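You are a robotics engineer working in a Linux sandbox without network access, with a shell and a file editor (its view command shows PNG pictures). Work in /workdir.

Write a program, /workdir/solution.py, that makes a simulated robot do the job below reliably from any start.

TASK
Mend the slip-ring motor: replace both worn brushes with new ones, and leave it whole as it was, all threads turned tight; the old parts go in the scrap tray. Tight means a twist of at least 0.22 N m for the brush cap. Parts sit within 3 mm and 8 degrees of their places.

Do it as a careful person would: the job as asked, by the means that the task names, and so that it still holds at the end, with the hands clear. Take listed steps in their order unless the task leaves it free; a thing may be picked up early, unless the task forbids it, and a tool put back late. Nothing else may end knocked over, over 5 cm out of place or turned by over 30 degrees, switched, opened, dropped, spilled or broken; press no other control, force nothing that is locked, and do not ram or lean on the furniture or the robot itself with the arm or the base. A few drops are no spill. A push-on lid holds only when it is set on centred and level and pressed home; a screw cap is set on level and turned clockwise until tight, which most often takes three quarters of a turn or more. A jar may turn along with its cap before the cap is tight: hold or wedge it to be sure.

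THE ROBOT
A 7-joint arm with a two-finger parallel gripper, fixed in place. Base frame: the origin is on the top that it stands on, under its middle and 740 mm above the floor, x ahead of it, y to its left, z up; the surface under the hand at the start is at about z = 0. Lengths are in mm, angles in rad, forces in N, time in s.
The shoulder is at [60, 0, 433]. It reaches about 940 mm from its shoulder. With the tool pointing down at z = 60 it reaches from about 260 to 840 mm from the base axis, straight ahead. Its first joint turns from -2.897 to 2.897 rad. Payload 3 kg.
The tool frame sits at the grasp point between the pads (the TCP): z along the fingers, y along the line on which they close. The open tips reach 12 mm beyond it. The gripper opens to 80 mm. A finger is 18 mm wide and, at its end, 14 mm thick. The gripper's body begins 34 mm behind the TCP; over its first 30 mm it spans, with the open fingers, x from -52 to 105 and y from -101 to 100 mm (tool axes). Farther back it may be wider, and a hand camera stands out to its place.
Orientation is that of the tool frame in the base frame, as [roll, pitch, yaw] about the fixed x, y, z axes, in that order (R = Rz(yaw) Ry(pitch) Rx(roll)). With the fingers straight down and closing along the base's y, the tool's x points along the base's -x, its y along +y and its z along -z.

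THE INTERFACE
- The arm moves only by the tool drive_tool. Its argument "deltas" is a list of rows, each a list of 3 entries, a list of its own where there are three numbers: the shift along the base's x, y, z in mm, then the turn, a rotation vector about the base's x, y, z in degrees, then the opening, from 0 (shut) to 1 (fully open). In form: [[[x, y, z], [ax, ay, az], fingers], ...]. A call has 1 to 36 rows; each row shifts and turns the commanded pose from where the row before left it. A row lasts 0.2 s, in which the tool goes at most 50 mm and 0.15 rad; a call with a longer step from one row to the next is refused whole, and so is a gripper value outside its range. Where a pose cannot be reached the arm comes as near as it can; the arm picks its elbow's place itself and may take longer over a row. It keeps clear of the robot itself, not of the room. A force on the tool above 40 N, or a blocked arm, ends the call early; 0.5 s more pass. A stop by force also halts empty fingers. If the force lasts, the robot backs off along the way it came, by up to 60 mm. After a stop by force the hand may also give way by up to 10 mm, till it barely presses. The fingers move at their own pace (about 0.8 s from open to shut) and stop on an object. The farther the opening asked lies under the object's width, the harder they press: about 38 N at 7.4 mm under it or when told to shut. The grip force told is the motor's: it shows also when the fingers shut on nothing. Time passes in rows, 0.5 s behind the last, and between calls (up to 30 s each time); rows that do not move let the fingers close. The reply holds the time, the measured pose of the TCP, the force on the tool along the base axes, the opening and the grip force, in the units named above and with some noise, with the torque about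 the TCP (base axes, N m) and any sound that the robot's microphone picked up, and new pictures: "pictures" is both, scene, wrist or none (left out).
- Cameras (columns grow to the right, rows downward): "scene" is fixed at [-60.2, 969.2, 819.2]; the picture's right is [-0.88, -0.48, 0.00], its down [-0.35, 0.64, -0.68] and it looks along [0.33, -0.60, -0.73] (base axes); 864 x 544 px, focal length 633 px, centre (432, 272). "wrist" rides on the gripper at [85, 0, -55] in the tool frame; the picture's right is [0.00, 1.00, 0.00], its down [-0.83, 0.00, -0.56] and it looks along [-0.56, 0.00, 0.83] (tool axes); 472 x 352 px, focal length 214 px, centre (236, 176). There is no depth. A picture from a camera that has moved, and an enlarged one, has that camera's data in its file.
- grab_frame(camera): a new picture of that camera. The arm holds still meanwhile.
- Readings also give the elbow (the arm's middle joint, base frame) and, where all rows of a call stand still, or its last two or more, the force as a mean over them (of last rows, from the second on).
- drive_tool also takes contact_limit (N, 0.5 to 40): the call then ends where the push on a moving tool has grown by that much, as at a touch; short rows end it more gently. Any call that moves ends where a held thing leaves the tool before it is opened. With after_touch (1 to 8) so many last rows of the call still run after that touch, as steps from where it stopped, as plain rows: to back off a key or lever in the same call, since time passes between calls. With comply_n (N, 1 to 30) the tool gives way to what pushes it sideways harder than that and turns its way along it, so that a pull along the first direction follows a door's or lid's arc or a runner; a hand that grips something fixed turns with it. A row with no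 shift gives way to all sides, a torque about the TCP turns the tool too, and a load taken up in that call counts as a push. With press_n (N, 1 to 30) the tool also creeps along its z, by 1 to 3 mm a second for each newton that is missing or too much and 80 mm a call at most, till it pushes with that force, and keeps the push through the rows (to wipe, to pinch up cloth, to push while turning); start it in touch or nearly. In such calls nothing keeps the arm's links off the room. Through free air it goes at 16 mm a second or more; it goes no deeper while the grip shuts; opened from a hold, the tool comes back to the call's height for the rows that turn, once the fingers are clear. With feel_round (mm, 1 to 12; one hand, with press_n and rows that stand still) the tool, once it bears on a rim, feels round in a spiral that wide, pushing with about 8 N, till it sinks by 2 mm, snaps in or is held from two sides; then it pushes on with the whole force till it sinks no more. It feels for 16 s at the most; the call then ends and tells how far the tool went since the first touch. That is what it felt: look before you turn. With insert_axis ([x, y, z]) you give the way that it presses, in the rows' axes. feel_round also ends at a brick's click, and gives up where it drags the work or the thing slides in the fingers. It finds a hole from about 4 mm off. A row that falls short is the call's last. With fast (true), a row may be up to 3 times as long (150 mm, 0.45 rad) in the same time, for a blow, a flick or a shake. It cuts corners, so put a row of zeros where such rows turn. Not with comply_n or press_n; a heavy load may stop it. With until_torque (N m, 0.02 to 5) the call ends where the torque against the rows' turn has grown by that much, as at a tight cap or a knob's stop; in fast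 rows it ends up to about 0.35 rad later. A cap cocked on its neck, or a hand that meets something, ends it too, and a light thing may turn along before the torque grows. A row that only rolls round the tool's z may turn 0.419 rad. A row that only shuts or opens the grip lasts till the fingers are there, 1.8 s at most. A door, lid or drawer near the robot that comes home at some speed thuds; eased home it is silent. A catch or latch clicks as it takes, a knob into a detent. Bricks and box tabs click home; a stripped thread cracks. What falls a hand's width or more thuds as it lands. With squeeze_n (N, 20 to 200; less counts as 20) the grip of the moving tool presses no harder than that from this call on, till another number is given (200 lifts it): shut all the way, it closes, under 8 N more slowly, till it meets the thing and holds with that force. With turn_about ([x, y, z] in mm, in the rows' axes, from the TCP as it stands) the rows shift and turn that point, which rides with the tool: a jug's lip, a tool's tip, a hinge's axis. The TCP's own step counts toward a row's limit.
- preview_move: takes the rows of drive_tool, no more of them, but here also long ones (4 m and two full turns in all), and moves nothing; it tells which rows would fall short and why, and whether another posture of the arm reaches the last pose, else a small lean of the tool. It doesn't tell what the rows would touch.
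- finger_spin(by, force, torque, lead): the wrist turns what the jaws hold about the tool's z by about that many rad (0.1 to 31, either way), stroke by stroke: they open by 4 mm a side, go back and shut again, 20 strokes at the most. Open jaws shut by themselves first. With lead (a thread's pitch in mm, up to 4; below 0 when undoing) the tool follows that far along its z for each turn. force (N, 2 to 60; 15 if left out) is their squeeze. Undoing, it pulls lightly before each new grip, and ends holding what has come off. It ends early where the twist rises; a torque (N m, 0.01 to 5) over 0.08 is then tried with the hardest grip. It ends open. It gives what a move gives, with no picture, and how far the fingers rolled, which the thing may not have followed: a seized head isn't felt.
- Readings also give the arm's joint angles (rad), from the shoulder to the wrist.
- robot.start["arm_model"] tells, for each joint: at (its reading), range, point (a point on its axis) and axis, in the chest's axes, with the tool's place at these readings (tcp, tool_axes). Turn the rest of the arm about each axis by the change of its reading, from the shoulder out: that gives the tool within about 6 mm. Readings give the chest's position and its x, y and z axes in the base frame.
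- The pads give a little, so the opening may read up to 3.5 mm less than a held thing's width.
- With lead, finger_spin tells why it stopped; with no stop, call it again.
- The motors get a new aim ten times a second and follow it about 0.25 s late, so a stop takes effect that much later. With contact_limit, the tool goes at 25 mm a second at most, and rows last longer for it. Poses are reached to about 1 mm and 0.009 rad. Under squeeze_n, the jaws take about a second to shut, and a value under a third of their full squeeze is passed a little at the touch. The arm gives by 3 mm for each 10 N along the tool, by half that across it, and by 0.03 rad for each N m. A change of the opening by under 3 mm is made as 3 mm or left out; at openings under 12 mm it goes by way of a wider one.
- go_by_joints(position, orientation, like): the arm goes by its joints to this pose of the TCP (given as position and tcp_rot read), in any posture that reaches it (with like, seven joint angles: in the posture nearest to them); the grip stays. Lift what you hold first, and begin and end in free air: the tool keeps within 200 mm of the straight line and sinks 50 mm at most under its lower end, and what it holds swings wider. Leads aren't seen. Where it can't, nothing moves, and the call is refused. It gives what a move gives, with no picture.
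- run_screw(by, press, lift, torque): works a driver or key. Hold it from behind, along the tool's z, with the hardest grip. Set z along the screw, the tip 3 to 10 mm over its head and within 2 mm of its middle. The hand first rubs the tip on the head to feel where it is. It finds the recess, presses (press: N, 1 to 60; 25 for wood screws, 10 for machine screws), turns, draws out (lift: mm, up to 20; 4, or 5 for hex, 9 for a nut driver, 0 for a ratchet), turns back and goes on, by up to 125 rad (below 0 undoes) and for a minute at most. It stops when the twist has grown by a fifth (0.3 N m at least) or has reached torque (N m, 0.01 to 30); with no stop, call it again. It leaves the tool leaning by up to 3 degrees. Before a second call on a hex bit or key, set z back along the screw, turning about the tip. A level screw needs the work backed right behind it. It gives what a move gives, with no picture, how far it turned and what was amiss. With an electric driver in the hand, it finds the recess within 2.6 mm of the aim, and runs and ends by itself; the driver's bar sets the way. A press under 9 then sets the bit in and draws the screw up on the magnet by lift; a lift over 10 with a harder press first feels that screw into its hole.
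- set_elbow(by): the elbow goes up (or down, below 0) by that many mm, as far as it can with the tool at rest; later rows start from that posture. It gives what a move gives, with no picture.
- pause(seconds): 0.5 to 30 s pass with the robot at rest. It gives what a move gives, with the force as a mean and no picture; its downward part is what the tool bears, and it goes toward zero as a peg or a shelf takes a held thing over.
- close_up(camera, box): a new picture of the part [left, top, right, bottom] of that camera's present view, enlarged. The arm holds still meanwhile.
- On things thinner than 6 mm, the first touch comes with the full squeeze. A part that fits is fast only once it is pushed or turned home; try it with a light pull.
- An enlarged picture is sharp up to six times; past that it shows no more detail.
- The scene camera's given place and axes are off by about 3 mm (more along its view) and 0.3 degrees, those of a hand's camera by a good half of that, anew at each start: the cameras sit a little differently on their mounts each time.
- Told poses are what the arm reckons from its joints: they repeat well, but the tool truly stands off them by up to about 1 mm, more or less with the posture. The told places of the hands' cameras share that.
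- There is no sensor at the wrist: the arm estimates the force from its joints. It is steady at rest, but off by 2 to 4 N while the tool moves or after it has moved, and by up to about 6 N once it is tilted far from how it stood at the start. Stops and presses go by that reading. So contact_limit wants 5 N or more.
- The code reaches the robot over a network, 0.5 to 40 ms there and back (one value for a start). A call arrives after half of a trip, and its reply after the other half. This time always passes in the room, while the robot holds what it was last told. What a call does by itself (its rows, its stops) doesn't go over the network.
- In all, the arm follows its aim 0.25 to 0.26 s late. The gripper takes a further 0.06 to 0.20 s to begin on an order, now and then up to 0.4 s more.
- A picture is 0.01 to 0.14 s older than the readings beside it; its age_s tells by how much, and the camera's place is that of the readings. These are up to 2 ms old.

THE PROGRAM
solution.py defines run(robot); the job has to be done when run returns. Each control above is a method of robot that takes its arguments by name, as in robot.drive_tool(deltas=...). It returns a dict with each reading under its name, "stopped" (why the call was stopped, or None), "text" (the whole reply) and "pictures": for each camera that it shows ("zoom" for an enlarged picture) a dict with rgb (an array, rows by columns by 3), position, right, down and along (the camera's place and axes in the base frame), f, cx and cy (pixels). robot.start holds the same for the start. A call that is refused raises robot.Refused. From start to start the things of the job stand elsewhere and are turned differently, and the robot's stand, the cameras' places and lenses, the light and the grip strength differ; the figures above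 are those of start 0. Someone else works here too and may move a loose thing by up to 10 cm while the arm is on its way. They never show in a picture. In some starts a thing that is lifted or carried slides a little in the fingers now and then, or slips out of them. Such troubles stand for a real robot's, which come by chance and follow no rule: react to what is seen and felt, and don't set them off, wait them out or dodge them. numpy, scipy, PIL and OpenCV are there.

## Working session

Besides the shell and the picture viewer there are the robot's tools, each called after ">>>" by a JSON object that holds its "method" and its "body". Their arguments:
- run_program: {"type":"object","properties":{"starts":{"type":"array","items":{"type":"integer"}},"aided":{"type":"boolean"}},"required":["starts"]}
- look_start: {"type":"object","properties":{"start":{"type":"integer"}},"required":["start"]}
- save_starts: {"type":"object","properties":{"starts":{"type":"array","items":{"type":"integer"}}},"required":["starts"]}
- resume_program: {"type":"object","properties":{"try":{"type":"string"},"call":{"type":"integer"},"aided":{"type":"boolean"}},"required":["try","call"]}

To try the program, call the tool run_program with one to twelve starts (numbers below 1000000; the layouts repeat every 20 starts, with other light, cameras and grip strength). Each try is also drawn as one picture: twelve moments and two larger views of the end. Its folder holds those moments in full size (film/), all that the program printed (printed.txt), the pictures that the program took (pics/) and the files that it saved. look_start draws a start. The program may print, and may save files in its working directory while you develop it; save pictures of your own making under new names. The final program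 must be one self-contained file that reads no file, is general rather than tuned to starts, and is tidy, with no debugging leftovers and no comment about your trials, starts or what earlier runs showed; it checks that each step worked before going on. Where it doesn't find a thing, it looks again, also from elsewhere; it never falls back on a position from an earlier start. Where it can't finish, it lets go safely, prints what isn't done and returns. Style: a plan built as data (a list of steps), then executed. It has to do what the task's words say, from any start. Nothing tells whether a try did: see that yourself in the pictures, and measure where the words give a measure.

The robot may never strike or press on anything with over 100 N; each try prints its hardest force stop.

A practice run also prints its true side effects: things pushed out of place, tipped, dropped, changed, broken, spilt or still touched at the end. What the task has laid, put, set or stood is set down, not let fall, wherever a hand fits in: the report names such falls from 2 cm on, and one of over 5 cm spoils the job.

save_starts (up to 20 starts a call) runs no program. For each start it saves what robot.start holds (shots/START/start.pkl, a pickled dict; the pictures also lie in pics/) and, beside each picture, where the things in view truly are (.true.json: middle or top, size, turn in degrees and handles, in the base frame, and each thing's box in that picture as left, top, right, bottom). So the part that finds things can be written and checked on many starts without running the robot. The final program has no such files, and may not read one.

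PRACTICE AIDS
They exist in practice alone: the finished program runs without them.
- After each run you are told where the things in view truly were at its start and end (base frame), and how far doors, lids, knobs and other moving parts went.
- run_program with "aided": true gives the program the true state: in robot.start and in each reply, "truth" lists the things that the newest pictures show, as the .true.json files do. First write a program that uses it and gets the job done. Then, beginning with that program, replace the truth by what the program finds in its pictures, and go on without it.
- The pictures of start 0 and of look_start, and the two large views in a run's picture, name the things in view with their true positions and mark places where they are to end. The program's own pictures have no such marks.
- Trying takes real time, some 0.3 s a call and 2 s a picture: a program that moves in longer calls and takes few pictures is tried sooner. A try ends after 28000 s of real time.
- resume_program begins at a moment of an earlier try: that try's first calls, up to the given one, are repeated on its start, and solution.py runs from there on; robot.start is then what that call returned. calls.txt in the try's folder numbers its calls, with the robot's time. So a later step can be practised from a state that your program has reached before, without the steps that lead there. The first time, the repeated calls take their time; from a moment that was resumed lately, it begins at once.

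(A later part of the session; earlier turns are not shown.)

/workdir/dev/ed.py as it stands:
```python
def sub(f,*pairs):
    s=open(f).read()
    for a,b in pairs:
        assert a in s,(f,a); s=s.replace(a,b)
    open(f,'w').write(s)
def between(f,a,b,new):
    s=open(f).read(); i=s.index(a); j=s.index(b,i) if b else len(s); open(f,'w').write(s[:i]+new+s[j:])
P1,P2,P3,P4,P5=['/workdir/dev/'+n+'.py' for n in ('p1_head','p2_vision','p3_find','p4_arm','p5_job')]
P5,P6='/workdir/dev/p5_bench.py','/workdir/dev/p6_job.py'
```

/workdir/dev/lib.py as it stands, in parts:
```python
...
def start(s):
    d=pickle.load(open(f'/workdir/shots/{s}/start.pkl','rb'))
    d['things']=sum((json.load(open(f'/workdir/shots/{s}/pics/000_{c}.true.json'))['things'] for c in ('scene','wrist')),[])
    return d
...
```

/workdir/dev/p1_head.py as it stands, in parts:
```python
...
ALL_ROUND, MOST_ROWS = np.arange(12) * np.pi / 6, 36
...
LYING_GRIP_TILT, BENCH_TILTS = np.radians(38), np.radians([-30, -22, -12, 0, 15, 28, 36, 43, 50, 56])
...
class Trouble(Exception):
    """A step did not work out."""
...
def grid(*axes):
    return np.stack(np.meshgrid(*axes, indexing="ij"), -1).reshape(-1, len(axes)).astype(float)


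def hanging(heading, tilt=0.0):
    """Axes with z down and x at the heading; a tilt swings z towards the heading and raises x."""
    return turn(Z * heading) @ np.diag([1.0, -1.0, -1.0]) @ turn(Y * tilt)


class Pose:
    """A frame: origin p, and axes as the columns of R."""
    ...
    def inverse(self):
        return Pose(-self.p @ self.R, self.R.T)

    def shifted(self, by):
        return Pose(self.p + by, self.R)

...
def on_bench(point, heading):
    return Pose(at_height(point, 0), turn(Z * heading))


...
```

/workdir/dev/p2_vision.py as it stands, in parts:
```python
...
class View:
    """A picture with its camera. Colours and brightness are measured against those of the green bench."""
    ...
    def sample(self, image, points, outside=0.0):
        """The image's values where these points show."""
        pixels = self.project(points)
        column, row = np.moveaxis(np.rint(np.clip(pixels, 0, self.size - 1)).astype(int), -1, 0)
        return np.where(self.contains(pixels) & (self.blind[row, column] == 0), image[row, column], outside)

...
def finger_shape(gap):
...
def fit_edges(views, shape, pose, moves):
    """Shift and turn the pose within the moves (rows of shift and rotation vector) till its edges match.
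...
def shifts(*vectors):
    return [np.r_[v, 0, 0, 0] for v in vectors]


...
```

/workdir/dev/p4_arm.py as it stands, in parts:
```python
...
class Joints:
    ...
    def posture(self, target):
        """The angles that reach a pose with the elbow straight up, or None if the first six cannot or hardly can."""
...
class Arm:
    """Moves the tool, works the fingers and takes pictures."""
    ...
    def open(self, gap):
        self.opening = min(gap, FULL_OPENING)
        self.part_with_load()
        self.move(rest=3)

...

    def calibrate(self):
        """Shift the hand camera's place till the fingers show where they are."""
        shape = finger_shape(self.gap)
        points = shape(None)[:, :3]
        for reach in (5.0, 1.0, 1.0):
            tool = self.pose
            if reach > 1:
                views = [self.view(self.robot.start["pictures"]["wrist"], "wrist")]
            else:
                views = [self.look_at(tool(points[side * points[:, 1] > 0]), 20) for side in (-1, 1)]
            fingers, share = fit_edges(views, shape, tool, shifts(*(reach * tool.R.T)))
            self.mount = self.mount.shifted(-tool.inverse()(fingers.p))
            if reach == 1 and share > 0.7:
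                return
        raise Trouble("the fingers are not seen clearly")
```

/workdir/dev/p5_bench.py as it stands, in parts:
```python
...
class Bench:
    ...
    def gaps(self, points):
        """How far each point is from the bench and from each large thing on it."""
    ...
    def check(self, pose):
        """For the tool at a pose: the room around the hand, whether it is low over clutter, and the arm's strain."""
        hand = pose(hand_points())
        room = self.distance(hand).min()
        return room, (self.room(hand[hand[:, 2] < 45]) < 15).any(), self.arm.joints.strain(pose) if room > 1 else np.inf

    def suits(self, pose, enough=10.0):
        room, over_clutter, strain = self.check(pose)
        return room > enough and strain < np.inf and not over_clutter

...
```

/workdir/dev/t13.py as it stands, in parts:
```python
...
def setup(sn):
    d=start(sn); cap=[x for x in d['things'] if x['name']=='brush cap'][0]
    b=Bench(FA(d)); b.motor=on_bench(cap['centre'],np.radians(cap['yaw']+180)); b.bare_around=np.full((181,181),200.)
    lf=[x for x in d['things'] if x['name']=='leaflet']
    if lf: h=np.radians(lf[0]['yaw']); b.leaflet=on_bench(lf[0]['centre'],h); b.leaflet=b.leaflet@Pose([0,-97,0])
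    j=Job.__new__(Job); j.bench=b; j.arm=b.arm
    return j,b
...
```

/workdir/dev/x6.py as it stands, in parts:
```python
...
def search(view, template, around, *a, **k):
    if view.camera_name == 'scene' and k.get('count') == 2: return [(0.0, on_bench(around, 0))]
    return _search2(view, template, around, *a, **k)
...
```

View /workdir/pics/a.png

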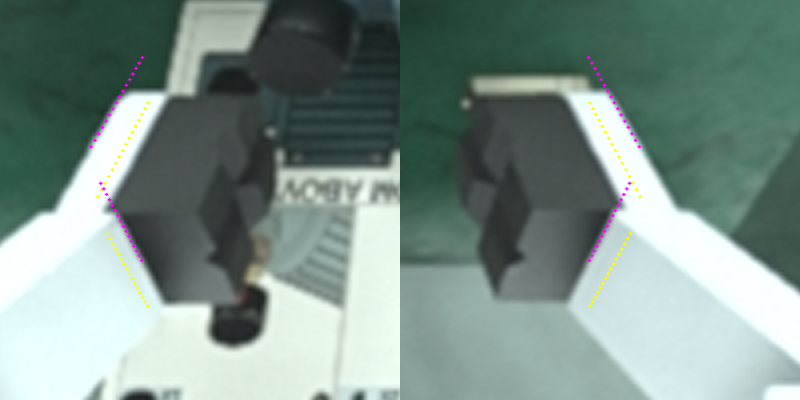

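View /workdir/runs/044_start209/film.png

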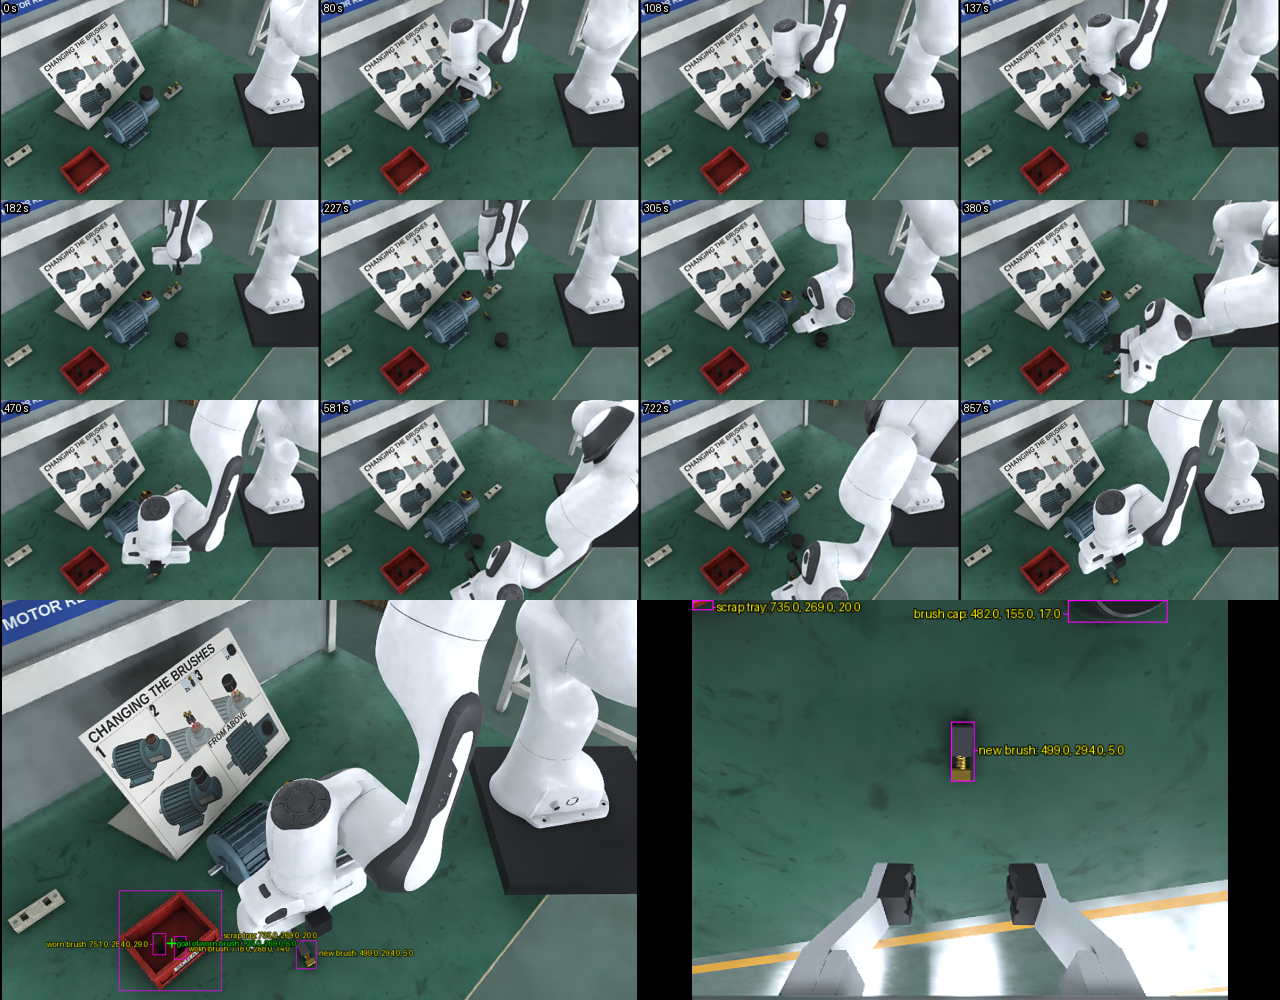

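```bash
cd /workdir; ls runs/044_start209/pics | grep png | tr '\n' ' '; cat runs/044_start209/pics/$(ls runs/044_start209/pics | grep json | tail -1)
```

```text
000_scene.png 000_wrist.png 001_zoom.png 002_zoom.png 003_scene.png 005_wrist.png 008_zoom.png 026_zoom.png 029_zoom.png 041_wrist.png 049_zoom.png 061_wrist.png 070_zoom.png 072_zoom.png 074_wrist.png 076_zoom.png 079_zoom.png 081_zoom.png 100_zoom.png 102_wrist.png 104_zoom.png 107_zoom.png 109_zoom.png 119_zoom.png 121_zoom.png 130_zoom.png 138_zoom.png 140_wrist.png 145_zoom.png 148_zoom.png 163_wrist.png 165_zoom.png 167_zoom.png 169_zoom.png 173_wrist.png 178_zoom.png 180_zoom.png 183_zoom.png 199_zoom.png 201_wrist.png 204_wrist.png 206_zoom.png 208_zoom.png 210_zoom.png 231_zoom.png 234_wrist.png 236_wrist.png 239_zoom.png 241_zoom.png 254_wrist.png 256_zoom.png 258_zoom.png 260_zoom.png 277_zoom.png 280_wrist.png 282_wrist.png 284_zoom.png 286_zoom.png 288_zoom.png 303_zoom.png 305_wrist.png 307_wrist.png 309_wrist.png 311_wrist.png 313_wrist.png 315_wrist.png 318_wrist.png 320_wrist.png 322_wrist.png 324_wrist.png 326_zoom.png 328_zoom.png 341_zoom.png 343_wrist.png 345_wrist.png 347_zoom.png 349_zoom.png 362_wrist.png 364_zoom.png 366_zoom.png 368_zoom.png 385_zoom.png 387_wrist.png 389_wrist.png 391_zoom.png 394_zoom.png 396_zoom.png 413_zoom.png 415_wrist.png 417_wrist.png 419_zoom.png 421_zoom.png 423_zoom.png {"position": [483.2, 124.4, 133.3], "right": [-1.0, -0.0002, -0.0023], "down": [-0.0015, 0.8258, 0.5639], "along": [0.0018, 0.5639, -0.8258], "f": 404.8, "cx": 231.3, "cy": 333.1, "age_s": 0.024}
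```

```bash
cd /workdir; cat > dev/t22.py <<'E'
exec(open('/workdir/dev/t13.py').read().split("class Got")[0])
j,b=setup(209); 
if b.leaflet is None: b.leaflet=on_bench([732,-135,0],np.radians(-121))@Pose([0,-97,0])
b.tray=on_bench([735,269,0],np.radians(45))
for c in ([482,155,33.],[420,200,33.]):
    b.cap=np.array(c); print(c,b.motor.inverse()(b.cap))
    for h in ALL_ROUND:
        p=Pose(b.cap+39*Z,hanging(h,LYING_GRIP_TILT-np.pi/2)); r,cl,s=b.check(p); print('  ',round(np.degrees(h)),round(r),s, b.arm.joints.posture(p))
for sn in (0,5,9,13,16,18):
    j,b=setup(sn); print('start',sn)
    for v in range(300,80,-30):
        row=''
        for u in range(-200,280,30):
            p=b.motor([u,v,33]); b.cap=p
            if b.gaps(p[None])['stand'][0]<30: row+=' '; continue
            n=sum(b.suits(Pose(p+39*Z,hanging(h,LYING_GRIP_TILT-np.pi/2))) for h in ALL_ROUND); row+=str(min(n,9)) if n else 'X'
        print('  ',v,row)
E
python3 dev/t22.py
```

```text
[482, 155, 33.0] [ 70.71 128.69  33.  ]
   0 -20 inf [ 0.26  0.89  0.    1.76  0.21  1.38 -3.02]
   30 -35 inf [ 0.39  0.9   0.    1.74 -0.1   1.41 -3.2 ]
   60 -18 inf [ 0.51  0.85  0.    1.86 -0.43  1.3  -3.37]
   90 19 inf [ 0.59  0.76  0.    2.06 -0.82  1.11  2.84]
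   120 23 inf [ 0.6   0.68  0.    2.25 -1.34  0.94  2.89]
   150 23 inf [ 0.56  0.63  0.    2.4  -1.98  0.86  3.01]
   180 23 inf [ 0.45  0.6   0.    2.49 -2.67  0.86  3.11]
   210 2 inf None
   240 -17 inf [ 0.18  0.61  0.    2.44  2.21  0.85 -3.05]
   270 -30 inf [ 0.11  0.66  0.    2.31  1.55  0.9  -2.93]
   300 -24 inf [ 0.1   0.73  0.    2.13  0.98  1.04 -2.85]
   330 -25 inf [ 0.16  0.82  0.    1.92  0.55  1.24 -2.88]
[420, 200, 33.0] [ 58.69 204.35  33.  ]
   0 17 0 [ 0.38  0.8   0.    1.95  0.31  1.27 -3.  ]
   30 23 0 [ 0.51  0.83  0.    1.89 -0.01  1.33 -3.15]
   60 23 0 [ 0.64  0.8   0.    1.96 -0.33  1.26 -3.3 ]
   90 23 inf [ 0.74  0.73  0.    2.12 -0.71  1.11  2.91]
   120 23 inf [ 0.78  0.66  0.    2.3  -1.19  0.96  2.94]
   150 23 inf [ 0.76  0.61  0.    2.46 -1.8   0.89  3.05]
   180 23 inf [ 0.67  0.58  0.    2.57 -2.47  0.91  3.15]
   210 23 inf None
   240 23 1.228478322815427 [ 0.33  0.58  0.    2.57  2.43  0.91 -3.14]
   270 17 0.5607055401556358 [ 0.25  0.61  0.    2.45  1.76  0.89 -3.04]
   300 -7 inf [ 0.23  0.67  0.    2.29  1.16  0.97 -2.93]
   330 3 0 [ 0.28  0.74  0.    2.11  0.68  1.12 -2.91]
start 0
   300    3345777777754
   270    3345777777754
   240    3344677777654
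   210    2223655555544
   180    22222211212X2
   150    1XXXXXXXXX1XX
   120 22XXX1XXXXXXX1XX
   90 321XX1XXXXXXXXXX
start 5
   300       2345777777
   270       2235777777
   240       3334666776
   210       3333444566
   180 1111222112221224
   150 3211XXXXXXXXX112
   120 3421XXXXXXXXX112
   90 543211XXXXXXX112
start 9
   300  133567777777776
   270 1335667777777776
   240 3356676677777776
   210 3455665555445555
   180 4544354333333455
   150 555311XXXXXX1XXX
   120 4343211XXXXXXXXX
   90 5432211XXXXXXXXX
start 13
   300 5466677777776443
   270 4466777777775433
   240 4466777777776443
   210 4466777777665535
   180 4457777666665545
   150 4457665555433322
   120 4457655443333322
   90 4444544332222221
start 16
   300   13456677777777
   270   13456677777777
   240   13455577777777
   210   23335655555677
   180   22224332222334
   150   11XXXXXX111212
   120   XXXXXXXXXXX112
   90 21XXX1XXXXXXX112
start 18
   300       3456677777
   270      13456777777
   240      22356777777
   210      23334456677
   180      22111222335
   150      XXXXXXXX112
   120 331XXXXXXXXXX112
   90 321XXXXXXXXXX112
```

>>> {"method": "save_starts", "body": {"starts": [1000,1001,1002,1003,1004,1005,1006,1007,1008,1009,1010,1011,1012,1013,1014,1015,1016,1017,1018,1019]}}

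```text
shots/1000: start.pkl, pics/000_scene.true.json, pics/000_wrist.true.json
shots/1001: start.pkl, pics/000_scene.true.json, pics/000_wrist.true.json
shots/1002: start.pkl, pics/000_scene.true.json, pics/000_wrist.true.json
shots/1003: start.pkl, pics/000_scene.true.json, pics/000_wrist.true.json
shots/1004: start.pkl, pics/000_scene.true.json, pics/000_wrist.true.json
shots/1005: start.pkl, pics/000_scene.true.json, pics/000_wrist.true.json
shots/1006: start.pkl, pics/000_scene.true.json, pics/000_wrist.true.json
shots/1007: start.pkl, pics/000_scene.true.json, pics/000_wrist.true.json
shots/1008: start.pkl, pics/000_scene.true.json, pics/000_wrist.true.json
shots/1009: start.pkl, pics/000_scene.true.json, pics/000_wrist.true.json
shots/1010: start.pkl, pics/000_scene.true.json, pics/000_wrist.true.json
shots/1011: start.pkl, pics/000_scene.true.json, pics/000_wrist.true.json
shots/1012: start.pkl, pics/000_scene.true.json, pics/000_wrist.true.json
shots/1013: start.pkl, pics/000_scene.true.json, pics/000_wrist.true.json
shots/1014: start.pkl, pics/000_scene.true.json, pics/000_wrist.true.json
shots/1015: start.pkl, pics/000_scene.true.json, pics/000_wrist.true.json
shots/1016: start.pkl, pics/000_scene.true.json, pics/000_wrist.true.json
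shots/1017: start.pkl, pics/000_scene.true.json, pics/000_wrist.true.json
shots/1018: start.pkl, pics/000_scene.true.json, pics/000_wrist.true.json
shots/1019: start.pkl, pics/000_scene.true.json, pics/000_wrist.true.json
```

>>> {"method": "save_starts", "body": {"starts": [1020,1021,1022,1023,1024,1025,1026,1027,1028,1029,1030,1031,1032,1033,1034,1035,1036,1037,1038,1039]}}

```text
shots/1020: start.pkl, pics/000_scene.true.json, pics/000_wrist.true.json
shots/1021: start.pkl, pics/000_scene.true.json, pics/000_wrist.true.json
shots/1022: start.pkl, pics/000_scene.true.json, pics/000_wrist.true.json
shots/1023: start.pkl, pics/000_scene.true.json, pics/000_wrist.true.json
shots/1024: start.pkl, pics/000_scene.true.json, pics/000_wrist.true.json
shots/1025: start.pkl, pics/000_scene.true.json, pics/000_wrist.true.json
shots/1026: start.pkl, pics/000_scene.true.json, pics/000_wrist.true.json
shots/1027: start.pkl, pics/000_scene.true.json, pics/000_wrist.true.json
shots/1028: start.pkl, pics/000_scene.true.json, pics/000_wrist.true.json
shots/1029: start.pkl, pics/000_scene.true.json, pics/000_wrist.true.json
shots/1030: start.pkl, pics/000_scene.true.json, pics/000_wrist.true.json
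shots/1031: start.pkl, pics/000_scene.true.json, pics/000_wrist.true.json
shots/1032: start.pkl, pics/000_scene.true.json, pics/000_wrist.true.json
shots/1033: start.pkl, pics/000_scene.true.json, pics/000_wrist.true.json
shots/1034: start.pkl, pics/000_scene.true.json, pics/000_wrist.true.json
shots/1035: start.pkl, pics/000_scene.true.json, pics/000_wrist.true.json
shots/1036: start.pkl, pics/000_scene.true.json, pics/000_wrist.true.json
shots/1037: start.pkl, pics/000_scene.true.json, pics/000_wrist.true.json
shots/1038: start.pkl, pics/000_scene.true.json, pics/000_wrist.true.json
shots/1039: start.pkl, pics/000_scene.true.json, pics/000_wrist.true.json
```

>>> {"method": "save_starts", "body": {"starts": [1040,1041,1042,1043,1044,1045,1046,1047,1048,1049,1050,1051,1052,1053,1054,1055,1056,1057,1058,1059]}}

```text
shots/1040: start.pkl, pics/000_scene.true.json, pics/000_wrist.true.json
shots/1041: start.pkl, pics/000_scene.true.json, pics/000_wrist.true.json
shots/1042: start.pkl, pics/000_scene.true.json, pics/000_wrist.true.json
shots/1043: start.pkl, pics/000_scene.true.json, pics/000_wrist.true.json
shots/1044: start.pkl, pics/000_scene.true.json, pics/000_wrist.true.json
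shots/1045: start.pkl, pics/000_scene.true.json, pics/000_wrist.true.json
shots/1046: start.pkl, pics/000_scene.true.json, pics/000_wrist.true.json
shots/1047: start.pkl, pics/000_scene.true.json, pics/000_wrist.true.json
shots/1048: start.pkl, pics/000_scene.true.json, pics/000_wrist.true.json
shots/1049: start.pkl, pics/000_scene.true.json, pics/000_wrist.true.json
shots/1050: start.pkl, pics/000_scene.true.json, pics/000_wrist.true.json
shots/1051: start.pkl, pics/000_scene.true.json, pics/000_wrist.true.json
shots/1052: start.pkl, pics/000_scene.true.json, pics/000_wrist.true.json
shots/1053: start.pkl, pics/000_scene.true.json, pics/000_wrist.true.json
shots/1054: start.pkl, pics/000_scene.true.json, pics/000_wrist.true.json
shots/1055: start.pkl, pics/000_scene.true.json, pics/000_wrist.true.json
shots/1056: start.pkl, pics/000_scene.true.json, pics/000_wrist.true.json
shots/1057: start.pkl, pics/000_scene.true.json, pics/000_wrist.true.json
shots/1058: start.pkl, pics/000_scene.true.json, pics/000_wrist.true.json
shots/1059: start.pkl, pics/000_scene.true.json, pics/000_wrist.true.json
```

```bash
cd /workdir; python3 - <<'E'
exec(open('/workdir/dev/ed.py').read())
between(P4,"    def calibrate(self):",None,'''    def calibrate(self):
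        """Shift the hand camera's place till the seams between dark pads and white fingers show where they are."""
        tool, shape = self.pose, finger_shape(self.gap)
        seams, trials = shape(None)[::3, :3], grid(*[np.arange(-12, 12.1, 0.8)] * 3)
        view, outward = View(self.robot.start["pictures"]["wrist"], tool @ self.mount), np.sign(seams * Y)
        steps = [np.subtract(*(view.sample(np.log(view.level), tool(trials[:, None] + seams + side * outward))
                               for side in (width, -width))) for width in (0.5, 1.5)]
        self.mount = self.mount.shifted(-trials[np.clip(steps, -0.5, 0.5).mean((0, 2)).argmax()])
        for _ in range(3):
            views = [self.look_at(tool(seams[side * seams[:, 1] > 0]), 20) for side in (-1, 1)]
            fingers, share = fit_edges(views, shape, tool, shifts(*tool.R.T))
            self.mount = self.mount.shifted(-tool.inverse()(fingers.p))
            if share > 0.9 and np.linalg.norm(fingers.p - tool.p) < 1:
                return
        raise Trouble("the fingers are not seen clearly")
''')
E
grep -h "FIT finger_shape v[23]" runs/03*/log.txt runs/04*/log.txt | sed 's/  */ /g' | awk '{print $4}' | sort | uniq -c
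cat > dev/t23.py <<'E'
exec(open('/workdir/dev/lib.py').read())
import types,time
out=[]
for sn in sorted(map(int,os.listdir('/workdir/shots'))):
    d=start(sn); arm=Arm(types.SimpleNamespace(start=d)); m0=arm.mount.p.copy(); log=[]
    def look_at(p,m): log.append(arm.mount.p-m0); return arm.view(d['pictures']['wrist'],'wrist')
    arm.look_at=look_at; t=time.time()
    try: arm.calibrate(); ok=1
    except Trouble: ok=0
    out.append((sn,ok,len(log)//2,log[0],arm.mount.p-m0,np.linalg.norm(log[0]-(arm.mount.p-m0)),time.time()-t))
print(len(out),'ok',sum(o[1] for o in out),'rounds',np.bincount([o[2] for o in out]),'std',np.std([o[4] for o in out],0),'max',np.abs([o[4] for o in out]).max(0), 'time',np.mean([o[6] for o in out]))
for o in sorted(out,key=lambda o:-o[5])[:6]+[o for o in out if o[0]==200 or not o[1]]: print(o)
E
python3 dev/t23.py
```

```text
      2 q0.97
      4 q0.98
    106 q1.00
162 ok 162 rounds [  0 162] std [1.42 1.12 1.79] max [4.38 4.26 4.89] time 0.30143686577125833
(1046, 1, 1, array([ 1.6, -0. ,  1.6]), array([ 0.72, -0.3 ,  1.45]), np.float64(0.9425578866809414), 0.29027342796325684)
(1017, 1, 1, array([ 1.6, -0.8,  1.6]), array([ 0.83, -1.02,  1.93]), np.float64(0.867126182707413), 0.2905094623565674)
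(1023, 1, 1, array([ 2.4, -0.8, -2.4]), array([ 1.81, -0.55, -1.83]), np.float64(0.8545677984972271), 0.30028557777404785)
(59, 1, 1, array([-0.8, -0. , -0.8]), array([-1.46,  0.34, -0.39]), np.float64(0.8499968474108067), 0.30829453468322754)
(49, 1, 1, array([ 3.2, -0.8, -0. ]), array([ 2.71, -1.16,  0.6 ]), np.float64(0.8478980576944604), 0.321791410446167)
(50, 1, 1, array([-0. ,  0.8,  0.8]), array([-0.77,  0.55,  0.56]), np.float64(0.8460803110602274), 0.30169200897216797)
(200, 1, 1, array([ 3.2, -0. , -2.4]), array([ 3.14,  0.32, -2.49]), np.float64(0.3406945288445133), 0.3036079406738281)
```

```bash
cd /workdir; python3 - <<'E'
exec(open('/workdir/dev/ed.py').read())
sub(P4,("if share > 0.9 and np.linalg.norm(fingers.p - tool.p) < 1:","if share > 0.7 and np.linalg.norm(fingers.p - tool.p) < 0.4:"))
E
grep -v "look grab\|close_up" runs/040_start9/log.txt | sed 's/  */ /g' | awk '/^#12[1-9] /{p=1} p' | grep -v "hover/travel\|let_go/" | sed 's/fit_brush\/fetch_new_brush\///; s/ q\[.*\] */ /; s/ e\[[^]]*\]//' | cut -c1-190 | head -64
```

```text
#121 274.3 fit_brush/see_held_brush/step_aside/travel p[370.2 53. 199.4] h-134.9 l[ 0.1 -0.23] n3 F[-2.3, 2.5, -1.1] M-0.19 g25.4/0.0 
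CHAOS new brush [370.2 53. 199.4]
TROUBLE fit_brush/see_held_brush/step_aside/travel ('the part slipped out of the fingers',)
 FIT holder_shape v30 q0.76 p[522.99 13.92 130.82] h44.7 moved[ 0.26 -0.26 0.82] [ 0. 0. -0.39] | new brush [530.0, 21.0, 125.0] yaw -135.0 tilt 0 0.1s
 MATCH brass v[31, 32, 33] s0.87 centre[397.49 24.23 9.56] axis[-0.63 0.78 -0.07] | new brush [401.0, 20.0, 8.0] yaw -140.0 tilt 90 1.3s
 PLACE new brush q0.84 centre[400.59 20.26 8.86] axis[-0.64 0.77 -0. ] | new brush [401.0, 20.0, 8.0] yaw -140.0 tilt 90
#133 297.4 right_brush/lift_fallen_brush/pick/open p[381.1 8.8 114.9] h-30.1 l[ 0.08 -0.05] n3 F[-0.9, 0.2, 1.3] M-0.03 g23.4/0.0 
#134 305.0 right_brush/lift_fallen_brush/pick/travel p[388.6 33.8 76.5] h129.7 l[0.11 0.05] n35 F[-0.9, 1.3, -1.1] M0.01 g23.4/0.1 
#135 307.1 right_brush/lift_fallen_brush/pick p[388.7 33.8 40.7] h129.7 l[0.11 0.05] n8 F[-1.3, 1.7, 0.1] M-0.09 g23.4/0.1 
#136 309.6 right_brush/lift_fallen_brush/pick/feel/shift p[388.8 33.8 14.1] h129.7 l[0.11 0.05] n10 F[-0.8, 1.2, -0.2] M0.0 g23.4/0.1 
#137 311.1 right_brush/lift_fallen_brush/pick/grip p[388.8 33.8 14.2] h129.7 l[0.11 0.05] n3 F[-0.8, 1.2, -0.1] M0.01 g9.4/28.1 
#138 313.9 right_brush/lift_fallen_brush/draw_out/feel/shift p[388.6 33.7 46.1] h129.7 l[0.15 0. ] n11 F[-1.3, 0.6, -2.8] M-0.2 g9.4/27.5 
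#139 317.5 right_brush/put/set_down/travel p[500.9 309.5 44.2] h179.7 l[ 0.09 -0.12] n15 F[-2.0, 0.2, 4.7] M-0.02 g8.8/28.3 
#140 318.5 right_brush/put/set_down/feel/shift p[501.7 309.5 44.4] h179.6 l[-0.03 0. ] n15 F[-2.1, -1.6, -1.4] M-0.08 g8.8/28.3 stopped in row 3: the force on the tool changed by as much as 
TROUBLE right_brush/put/set_down ('something is in the way of the new brush',)
 FIT holder_shape v34 q0.76 p[523.13 14.18 130.77] h44.8 moved[0.14 0.26 0.77] [0. 0. 0.1] | new brush [530.0, 21.0, 125.0] yaw -135.0 tilt 0 0.1s
 MATCH brass v[36, 37, 38] s0.88 centre[523.89 308.55 6.69] axis[-1. 0.05 -0.05] | new brush [524.0, 308.0, 8.0] yaw -90.0 tilt 90 1.6s
 PLACE new brush q0.87 centre[523.45 308.36 8.52] axis[-1. -0. -0.] | new brush [524.0, 308.0, 8.0] yaw -90.0 tilt 90
 FIT cap_shape v39 q0.84 p[401.04 189.99 32.07] h0.0 moved[ 0.22 -0.36 -0.93] [0. 0. 0.] | brush cap [401.0, 190.0, 17.0] yaw -122.0 tilt 0 0.0s
#164 360.8 right_brush/pick/open p[448.3 162.5 78. ] h150.1 l[-0.08 -0.22] n3 F[0.2, 0.0, -0.3] M-0.03 g31.9/0.1 
#165 363.7 right_brush/pick/travel p[556. 307.9 79.6] h180.0 l[ 0.06 38.1 ] n12 F[0.2, -1.1, 0.3] M-0.19 g31.9/0.1 
#166 366.2 right_brush/pick p[556. 308.7 36.1] h179.9 l[-0.04 37.99] n10 F[-0.4, 0.3, 2.3] M-0.1 g31.9/0.1 
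#167 367.3 right_brush/pick/feel/shift p[556.2 308.8 35.2] h179.8 l[-0.32 37.7 ] n8 F[-1.7, 0.2, 1.0] M-0.17 g31.9/0.1 stopped in row 3: the force on the tool changed by as much as was asked
TROUBLE right_brush/pick ('the fingers do not pass the new brush',)
 FIT holder_shape v40 q0.77 p[523. 13.95 130.72] h44.8 moved[-0.13 -0.23 0.72] [0. 0. 0.04] | new brush [530.0, 21.0, 125.0] yaw -135.0 tilt 0 0.1s
 MATCH brass v[42, 43, 44] s0.88 centre[523.92 308.93 7.94] axis[-1. 0.02 -0. ] | new brush [524.0, 308.0, 8.0] yaw -90.0 tilt 90 1.4s
 PLACE new brush q0.88 centre[523.52 308.45 8.19] axis[-1. -0. -0.] | new brush [524.0, 308.0, 8.0] yaw -90.0 tilt 90
 FIT cap_shape v45 q0.82 p[400.97 189.82 31.9 ] h0.0 moved[-0.07 -0.17 -1.1 ] [0. 0. 0.] | brush cap [401.0, 190.0, 17.0] yaw -122.0 tilt 0 0.0s
#184 398.3 right_brush/pick/open p[448.2 161.7 78. ] h149.9 l[-0.08 0.05] n3 F[-1.2, 0.1, -0.1] M-0.02 g30.9/0.0 
#185 401.3 right_brush/pick/travel p[556. 308. 79.1] h-179.9 l[ 0.08 38.1 ] n12 F[-0.7, 0.5, 1.2] M0.0 g30.9/0.1 
#186 403.6 right_brush/pick p[556.1 308.4 35.7] h-179.9 l[ 0.04 38.04] n9 F[-2.1, 1.3, 1.8] M-0.13 g30.8/0.1 
#187 404.7 right_brush/pick/feel/shift p[555.6 308.8 35.1] h179.9 l[-0.09 37.59] n8 F[-1.7, -0.7, -0.2] M-0.26 g30.8/0.0 stopped in row 3: the force on the tool changed by as much as was ask
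TROUBLE right_brush/pick ('the fingers do not pass the new brush',)
 FIT holder_shape v46 q0.74 p[522.98 14.15 131.08] h44.7 moved[-0.02 0.2 1.08] [ 0. 0. -0.12] | new brush [530.0, 21.0, 125.0] yaw -135.0 tilt 0 0.1s
 MATCH brass v[48, 49, 50] s0.87 centre[523.76 308.33 7.92] axis[-1. 0.03 -0.07] | new brush [524.0, 308.0, 8.0] yaw -90.0 tilt 90 1.4s
 PLACE new brush q0.83 centre[523.21 308.48 8.34] axis[-1. -0. -0.] | new brush [524.0, 308.0, 8.0] yaw -90.0 tilt 90
 FIT cap_shape v51 q0.88 p[401.04 189.8 31.82] h0.0 moved[ 0.07 -0.02 -1.18] [0. 0. 0.] | brush cap [401.0, 190.0, 17.0] yaw -122.0 tilt 0 0.0s
#203 434.8 right_brush/pick/open p[448.6 161.6 77.9] h150.1 l[-0.09 0.25] n3 F[-0.4, -0.1, 0.4] M-0.01 g30.8/0.1 
#204 437.8 right_brush/pick/travel p[555.1 308.9 80.3] h-179.7 l[-0.03 38.1 ] n12 F[0.4, -0.1, 0.1] M-0.12 g30.8/0.0 
#205 440.3 right_brush/pick p[555.8 308.9 35.7] h-179.7 l[-0.11 37.99] n10 F[-0.1, 0.0, -2.1] M-0.21 g30.8/0.1 
#206 441.8 right_brush/pick/feel/shift p[550.2 309. 28.4] h-179.7 l[-0.11 37.99] n8 F[1.8, 0.7, 0.5] M-0.17 g30.8/0.1 stopped in row 5: the force on the tool changed by as much as was asked;
TROUBLE right_brush/pick ('the fingers do not pass the new brush',)
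 FIT holder_shape v52 q0.74 p[522.9 13.96 131.03] h44.9 moved[-0.08 -0.19 1.03] [0. 0. 0.18] | new brush [530.0, 21.0, 125.0] yaw -135.0 tilt 0 0.1s
 MATCH brass v[54, 55, 56] s0.87 centre[523.77 308.61 8.56] axis[-1. 0.01 0.02] | new brush [524.0, 308.0, 8.0] yaw -90.0 tilt 90 1.3s
 PLACE new brush q0.84 centre[523.41 308.55 8.42] axis[-1. -0. -0.] | new brush [524.0, 308.0, 8.0] yaw -90.0 tilt 90
 FIT cap_shape v57 q0.84 p[401.05 189.67 32.06] h0.0 moved[ 0.01 -0.12 -0.94] [0. 0. 0.] | brush cap [401.0, 190.0, 17.0] yaw -122.0 tilt 0 0.0s
#223 473.2 right_brush/pick/open p[448.8 161.5 78.3] h150.0 l[-0.14 -0.05] n3 F[-0.8, -1.1, 0.4] M-0.13 g30.8/0.0 
#224 476.2 right_brush/pick/travel p[555.8 309.1 80. ] h179.9 l[-0.04 38.1 ] n12 F[-0.6, -0.8, 1.1] M-0.17 g30.8/0.2 
#225 478.7 right_brush/pick p[556. 308.3 34.6] h179.9 l[-0.08 38.1 ] n10 F[-1.0, 1.1, 0.5] M-0.13 g30.8/0.0 
#226 480.8 right_brush/pick/feel/shift p[541.4 308.7 16. ] h179.8 l[ 0.04 37.99] n8 F[-0.2, 0.2, -0.6] M-0.25 g30.8/0.0 
#227 482.3 right_brush/pick/grip p[541.4 308.7 16. ] h179.8 l[ 0.04 37.99] n3 F[-0.2, 0.4, -0.4] M-0.27 g9.4/28.2 
#228 485.0 right_brush/draw_out/feel/shift p[541.1 308.7 48. ] h179.8 l[ 0.04 37.99] n11 F[0.4, -1.0, -3.9] M-0.42 g9.4/28.6 
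#229 492.8 right_brush/put/set_down/travel p[409.1 194.9 214.5] h29.7 l[-25.88 45.2 ] n36 F[1.8, 1.4, -1.3] M-0.25 g9.4/28.3 
#230 494.4 right_brush/put/set_down/travel p[409.8 194.4 103.2] h29.7 l[-25.94 45.09] n5 F[0.2, -0.9, 0.4] M-0.17 g9.4/27.9 
#231 497.3 right_brush/put/set_down/feel/shift p[409.6 195.2 74.2] h29.6 l[-25.83 45.16] n15 F[1.8, 1.5, 2.5] M-0.19 g9.4/28.1 stopped in row 12: the force on the tool changed by as much as 
#232 498.7 right_brush/put/set_down/open p[409.6 195.2 74.1] h29.6 l[-25.83 45.16] n3 F[1.8, 1.2, 2.1] M-0.2 g18.5/0.0 
#233 500.0 right_brush/put/set_down/shift p[440. 213.2 101.6] h29.6 l[-25.83 45.16] n4 F[1.7, -2.8, -1.3] M-0.58 g18.5/0.1 
 MATCH brass v[58, 59, 60] s0.95 centre[400.46 189.31 56.1 ] axis[-0.14 -0.11 -0.98] | brush cap [401.0, 190.0, 17.0] yaw -122.0 tilt 0 1.3s
 PLACE new brush q0.97 centre[402.6 191.65 56.07] axis[ 0. 0. -1.] | new brush [403.0, 192.0, 56.0] yaw 120.0 tilt 0
 FIT brush_shape v61 q0.87 p[402.65 191.5 79.68] h-60.1 moved[ 0.05 -0.15 0.61] [0. 0. 0.56] | new brush [403.0, 192.0, 56.0] yaw 120.0 tilt 0 0.0s
#243 516.5 grip_standing_brush/pick/open p[389.7 213.5 114. ] h-60.6 l[-0.04 0.08] n3 F[-0.6, 1.4, 2.5] M-0.11 g31.5/0.1 
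#244 517.8 grip_standing_brush/pick/travel p[402.4 191.1 113.7] h-60.2 l[-0.05 0.08] n4 F[-1.3, 1.1, -1.2] M-0.06 g31.5/0.0 
#245 518.9 grip_standing_brush/pick p[402.2 191.4 103.7] h-60.1 l[-0.05 0.08] n3 F[-1.6, -1.5, 0.8] M-0.02 g31.5/0.0 
#246 521.4 grip_standing_brush/pick/feel/shift p[402.4 191.2 77.1] h-60.2 l[-0.05 0.08] n10 F[-1.7, 0.4, 0.6] M0.04 g31.5/0.1 
```

```bash
cd /workdir; grep -H "TROUBLE" runs/03[1-9]*/log.txt runs/04*/log.txt | grep -v "slipped\|not found" | sed 's/.*(\(.*\),)/\1/' | cut -c1-60 | sort | uniq -c | sort -rn; python3 - <<'E'
import glob,re,numpy as np
A=[];B=[]
for f in sorted(glob.glob('runs/03[3-9]*/log.txt')+glob.glob('runs/04*/log.txt')):
    for l in open(f):
        m=re.search(r' n(\d+) e\[([^\]]*)\]',l)
        if not m: continue
        e=np.array(m.group(2).split(),float); r=re.search(r'stopped in row (\d+): the force',l)
        if 'set_down/feel' in l and r: A.append((e[2]-12,f[5:-8],int(r.group(1)),l.split()[2][-50:]))
        if 'pick/feel' in l: B.append((np.linalg.norm(e) if r else 0,f[5:-8],r and int(r.group(1)),l.split()[2][-50:]))
print(len(A),np.percentile([a[0] for a in A],[0,5,50,95,99]).round(1)); [print(a) for a in A if a[0]>5.5]
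print(len(B)); [print(b) for b in B if b[0]>0]
E
```

```text
     27 'the hand cannot get there'
     15 'the arm does not reach its aim'
     12 the readings are from after the stop); the commanded pose is
      5 'the cap is not seen clearly'
      3 'the fingers do not pass the new brush'
      3 'something is in the way of the new brush'
      2 'the fingers missed the new brush'
      2 'the cap does not come off'
      1 'the fingers missed the worn brush'
      1 'the fingers do not pass the cap'
      1 'the cap does not come tight'
      1 'something is in the way of the worn brush'
295 [-3.1 -2.4  0.2  3.4 13.3]
(np.float64(30.61), '035_start13', 2, 'etch_new_brush/right_brush/put/set_down/feel/shift')
(np.float64(30.33), '035_start13', 2, 'let_go/put/set_down/feel/shift')
(np.float64(6.699999999999999), '035_start32', 10, 'park_cap/put/set_down/feel/shift')
(np.float64(6.5), '036_start146', 16, 'scrap_brush/lay_in_tray/set_down/feel/shift')
(np.float64(7.309999999999999), '036_start149', 17, 'scrap_brush/lay_in_tray/set_down/feel/shift')
(np.float64(11.620000000000001), '039_start38', 15, 'scrap_brush/lay_in_tray/set_down/feel/shift')
(np.float64(12.23), '040_start2', 8, 'etch_new_brush/right_brush/put/set_down/feel/shift')
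(np.float64(30.869999999999997), '040_start9', 3, 'etch_new_brush/right_brush/put/set_down/feel/shift')
(np.float64(10.61), '040_start9', 9, 'let_go/put/set_down/feel/shift')
641
(np.float64(2.3626468208346334), '035_start13', 9, 'rush/right_brush/grip_fallen_brush/pick/feel/shift')
(np.float64(1.9658077220318368), '035_start36', 9, 'rush/right_brush/grip_fallen_brush/pick/feel/shift')
(np.float64(6.265085793506741), '040_start0', 12, 'screw_cap_on/pick/feel/shift')
(np.float64(24.214923084742598), '040_start9', 3, '_brush/fetch_new_brush/right_brush/pick/feel/shift')
(np.float64(23.73124522649412), '040_start9', 3, '_brush/fetch_new_brush/right_brush/pick/feel/shift')
(np.float64(15.323844165221729), '040_start9', 5, '_brush/fetch_new_brush/right_brush/pick/feel/shift')
```

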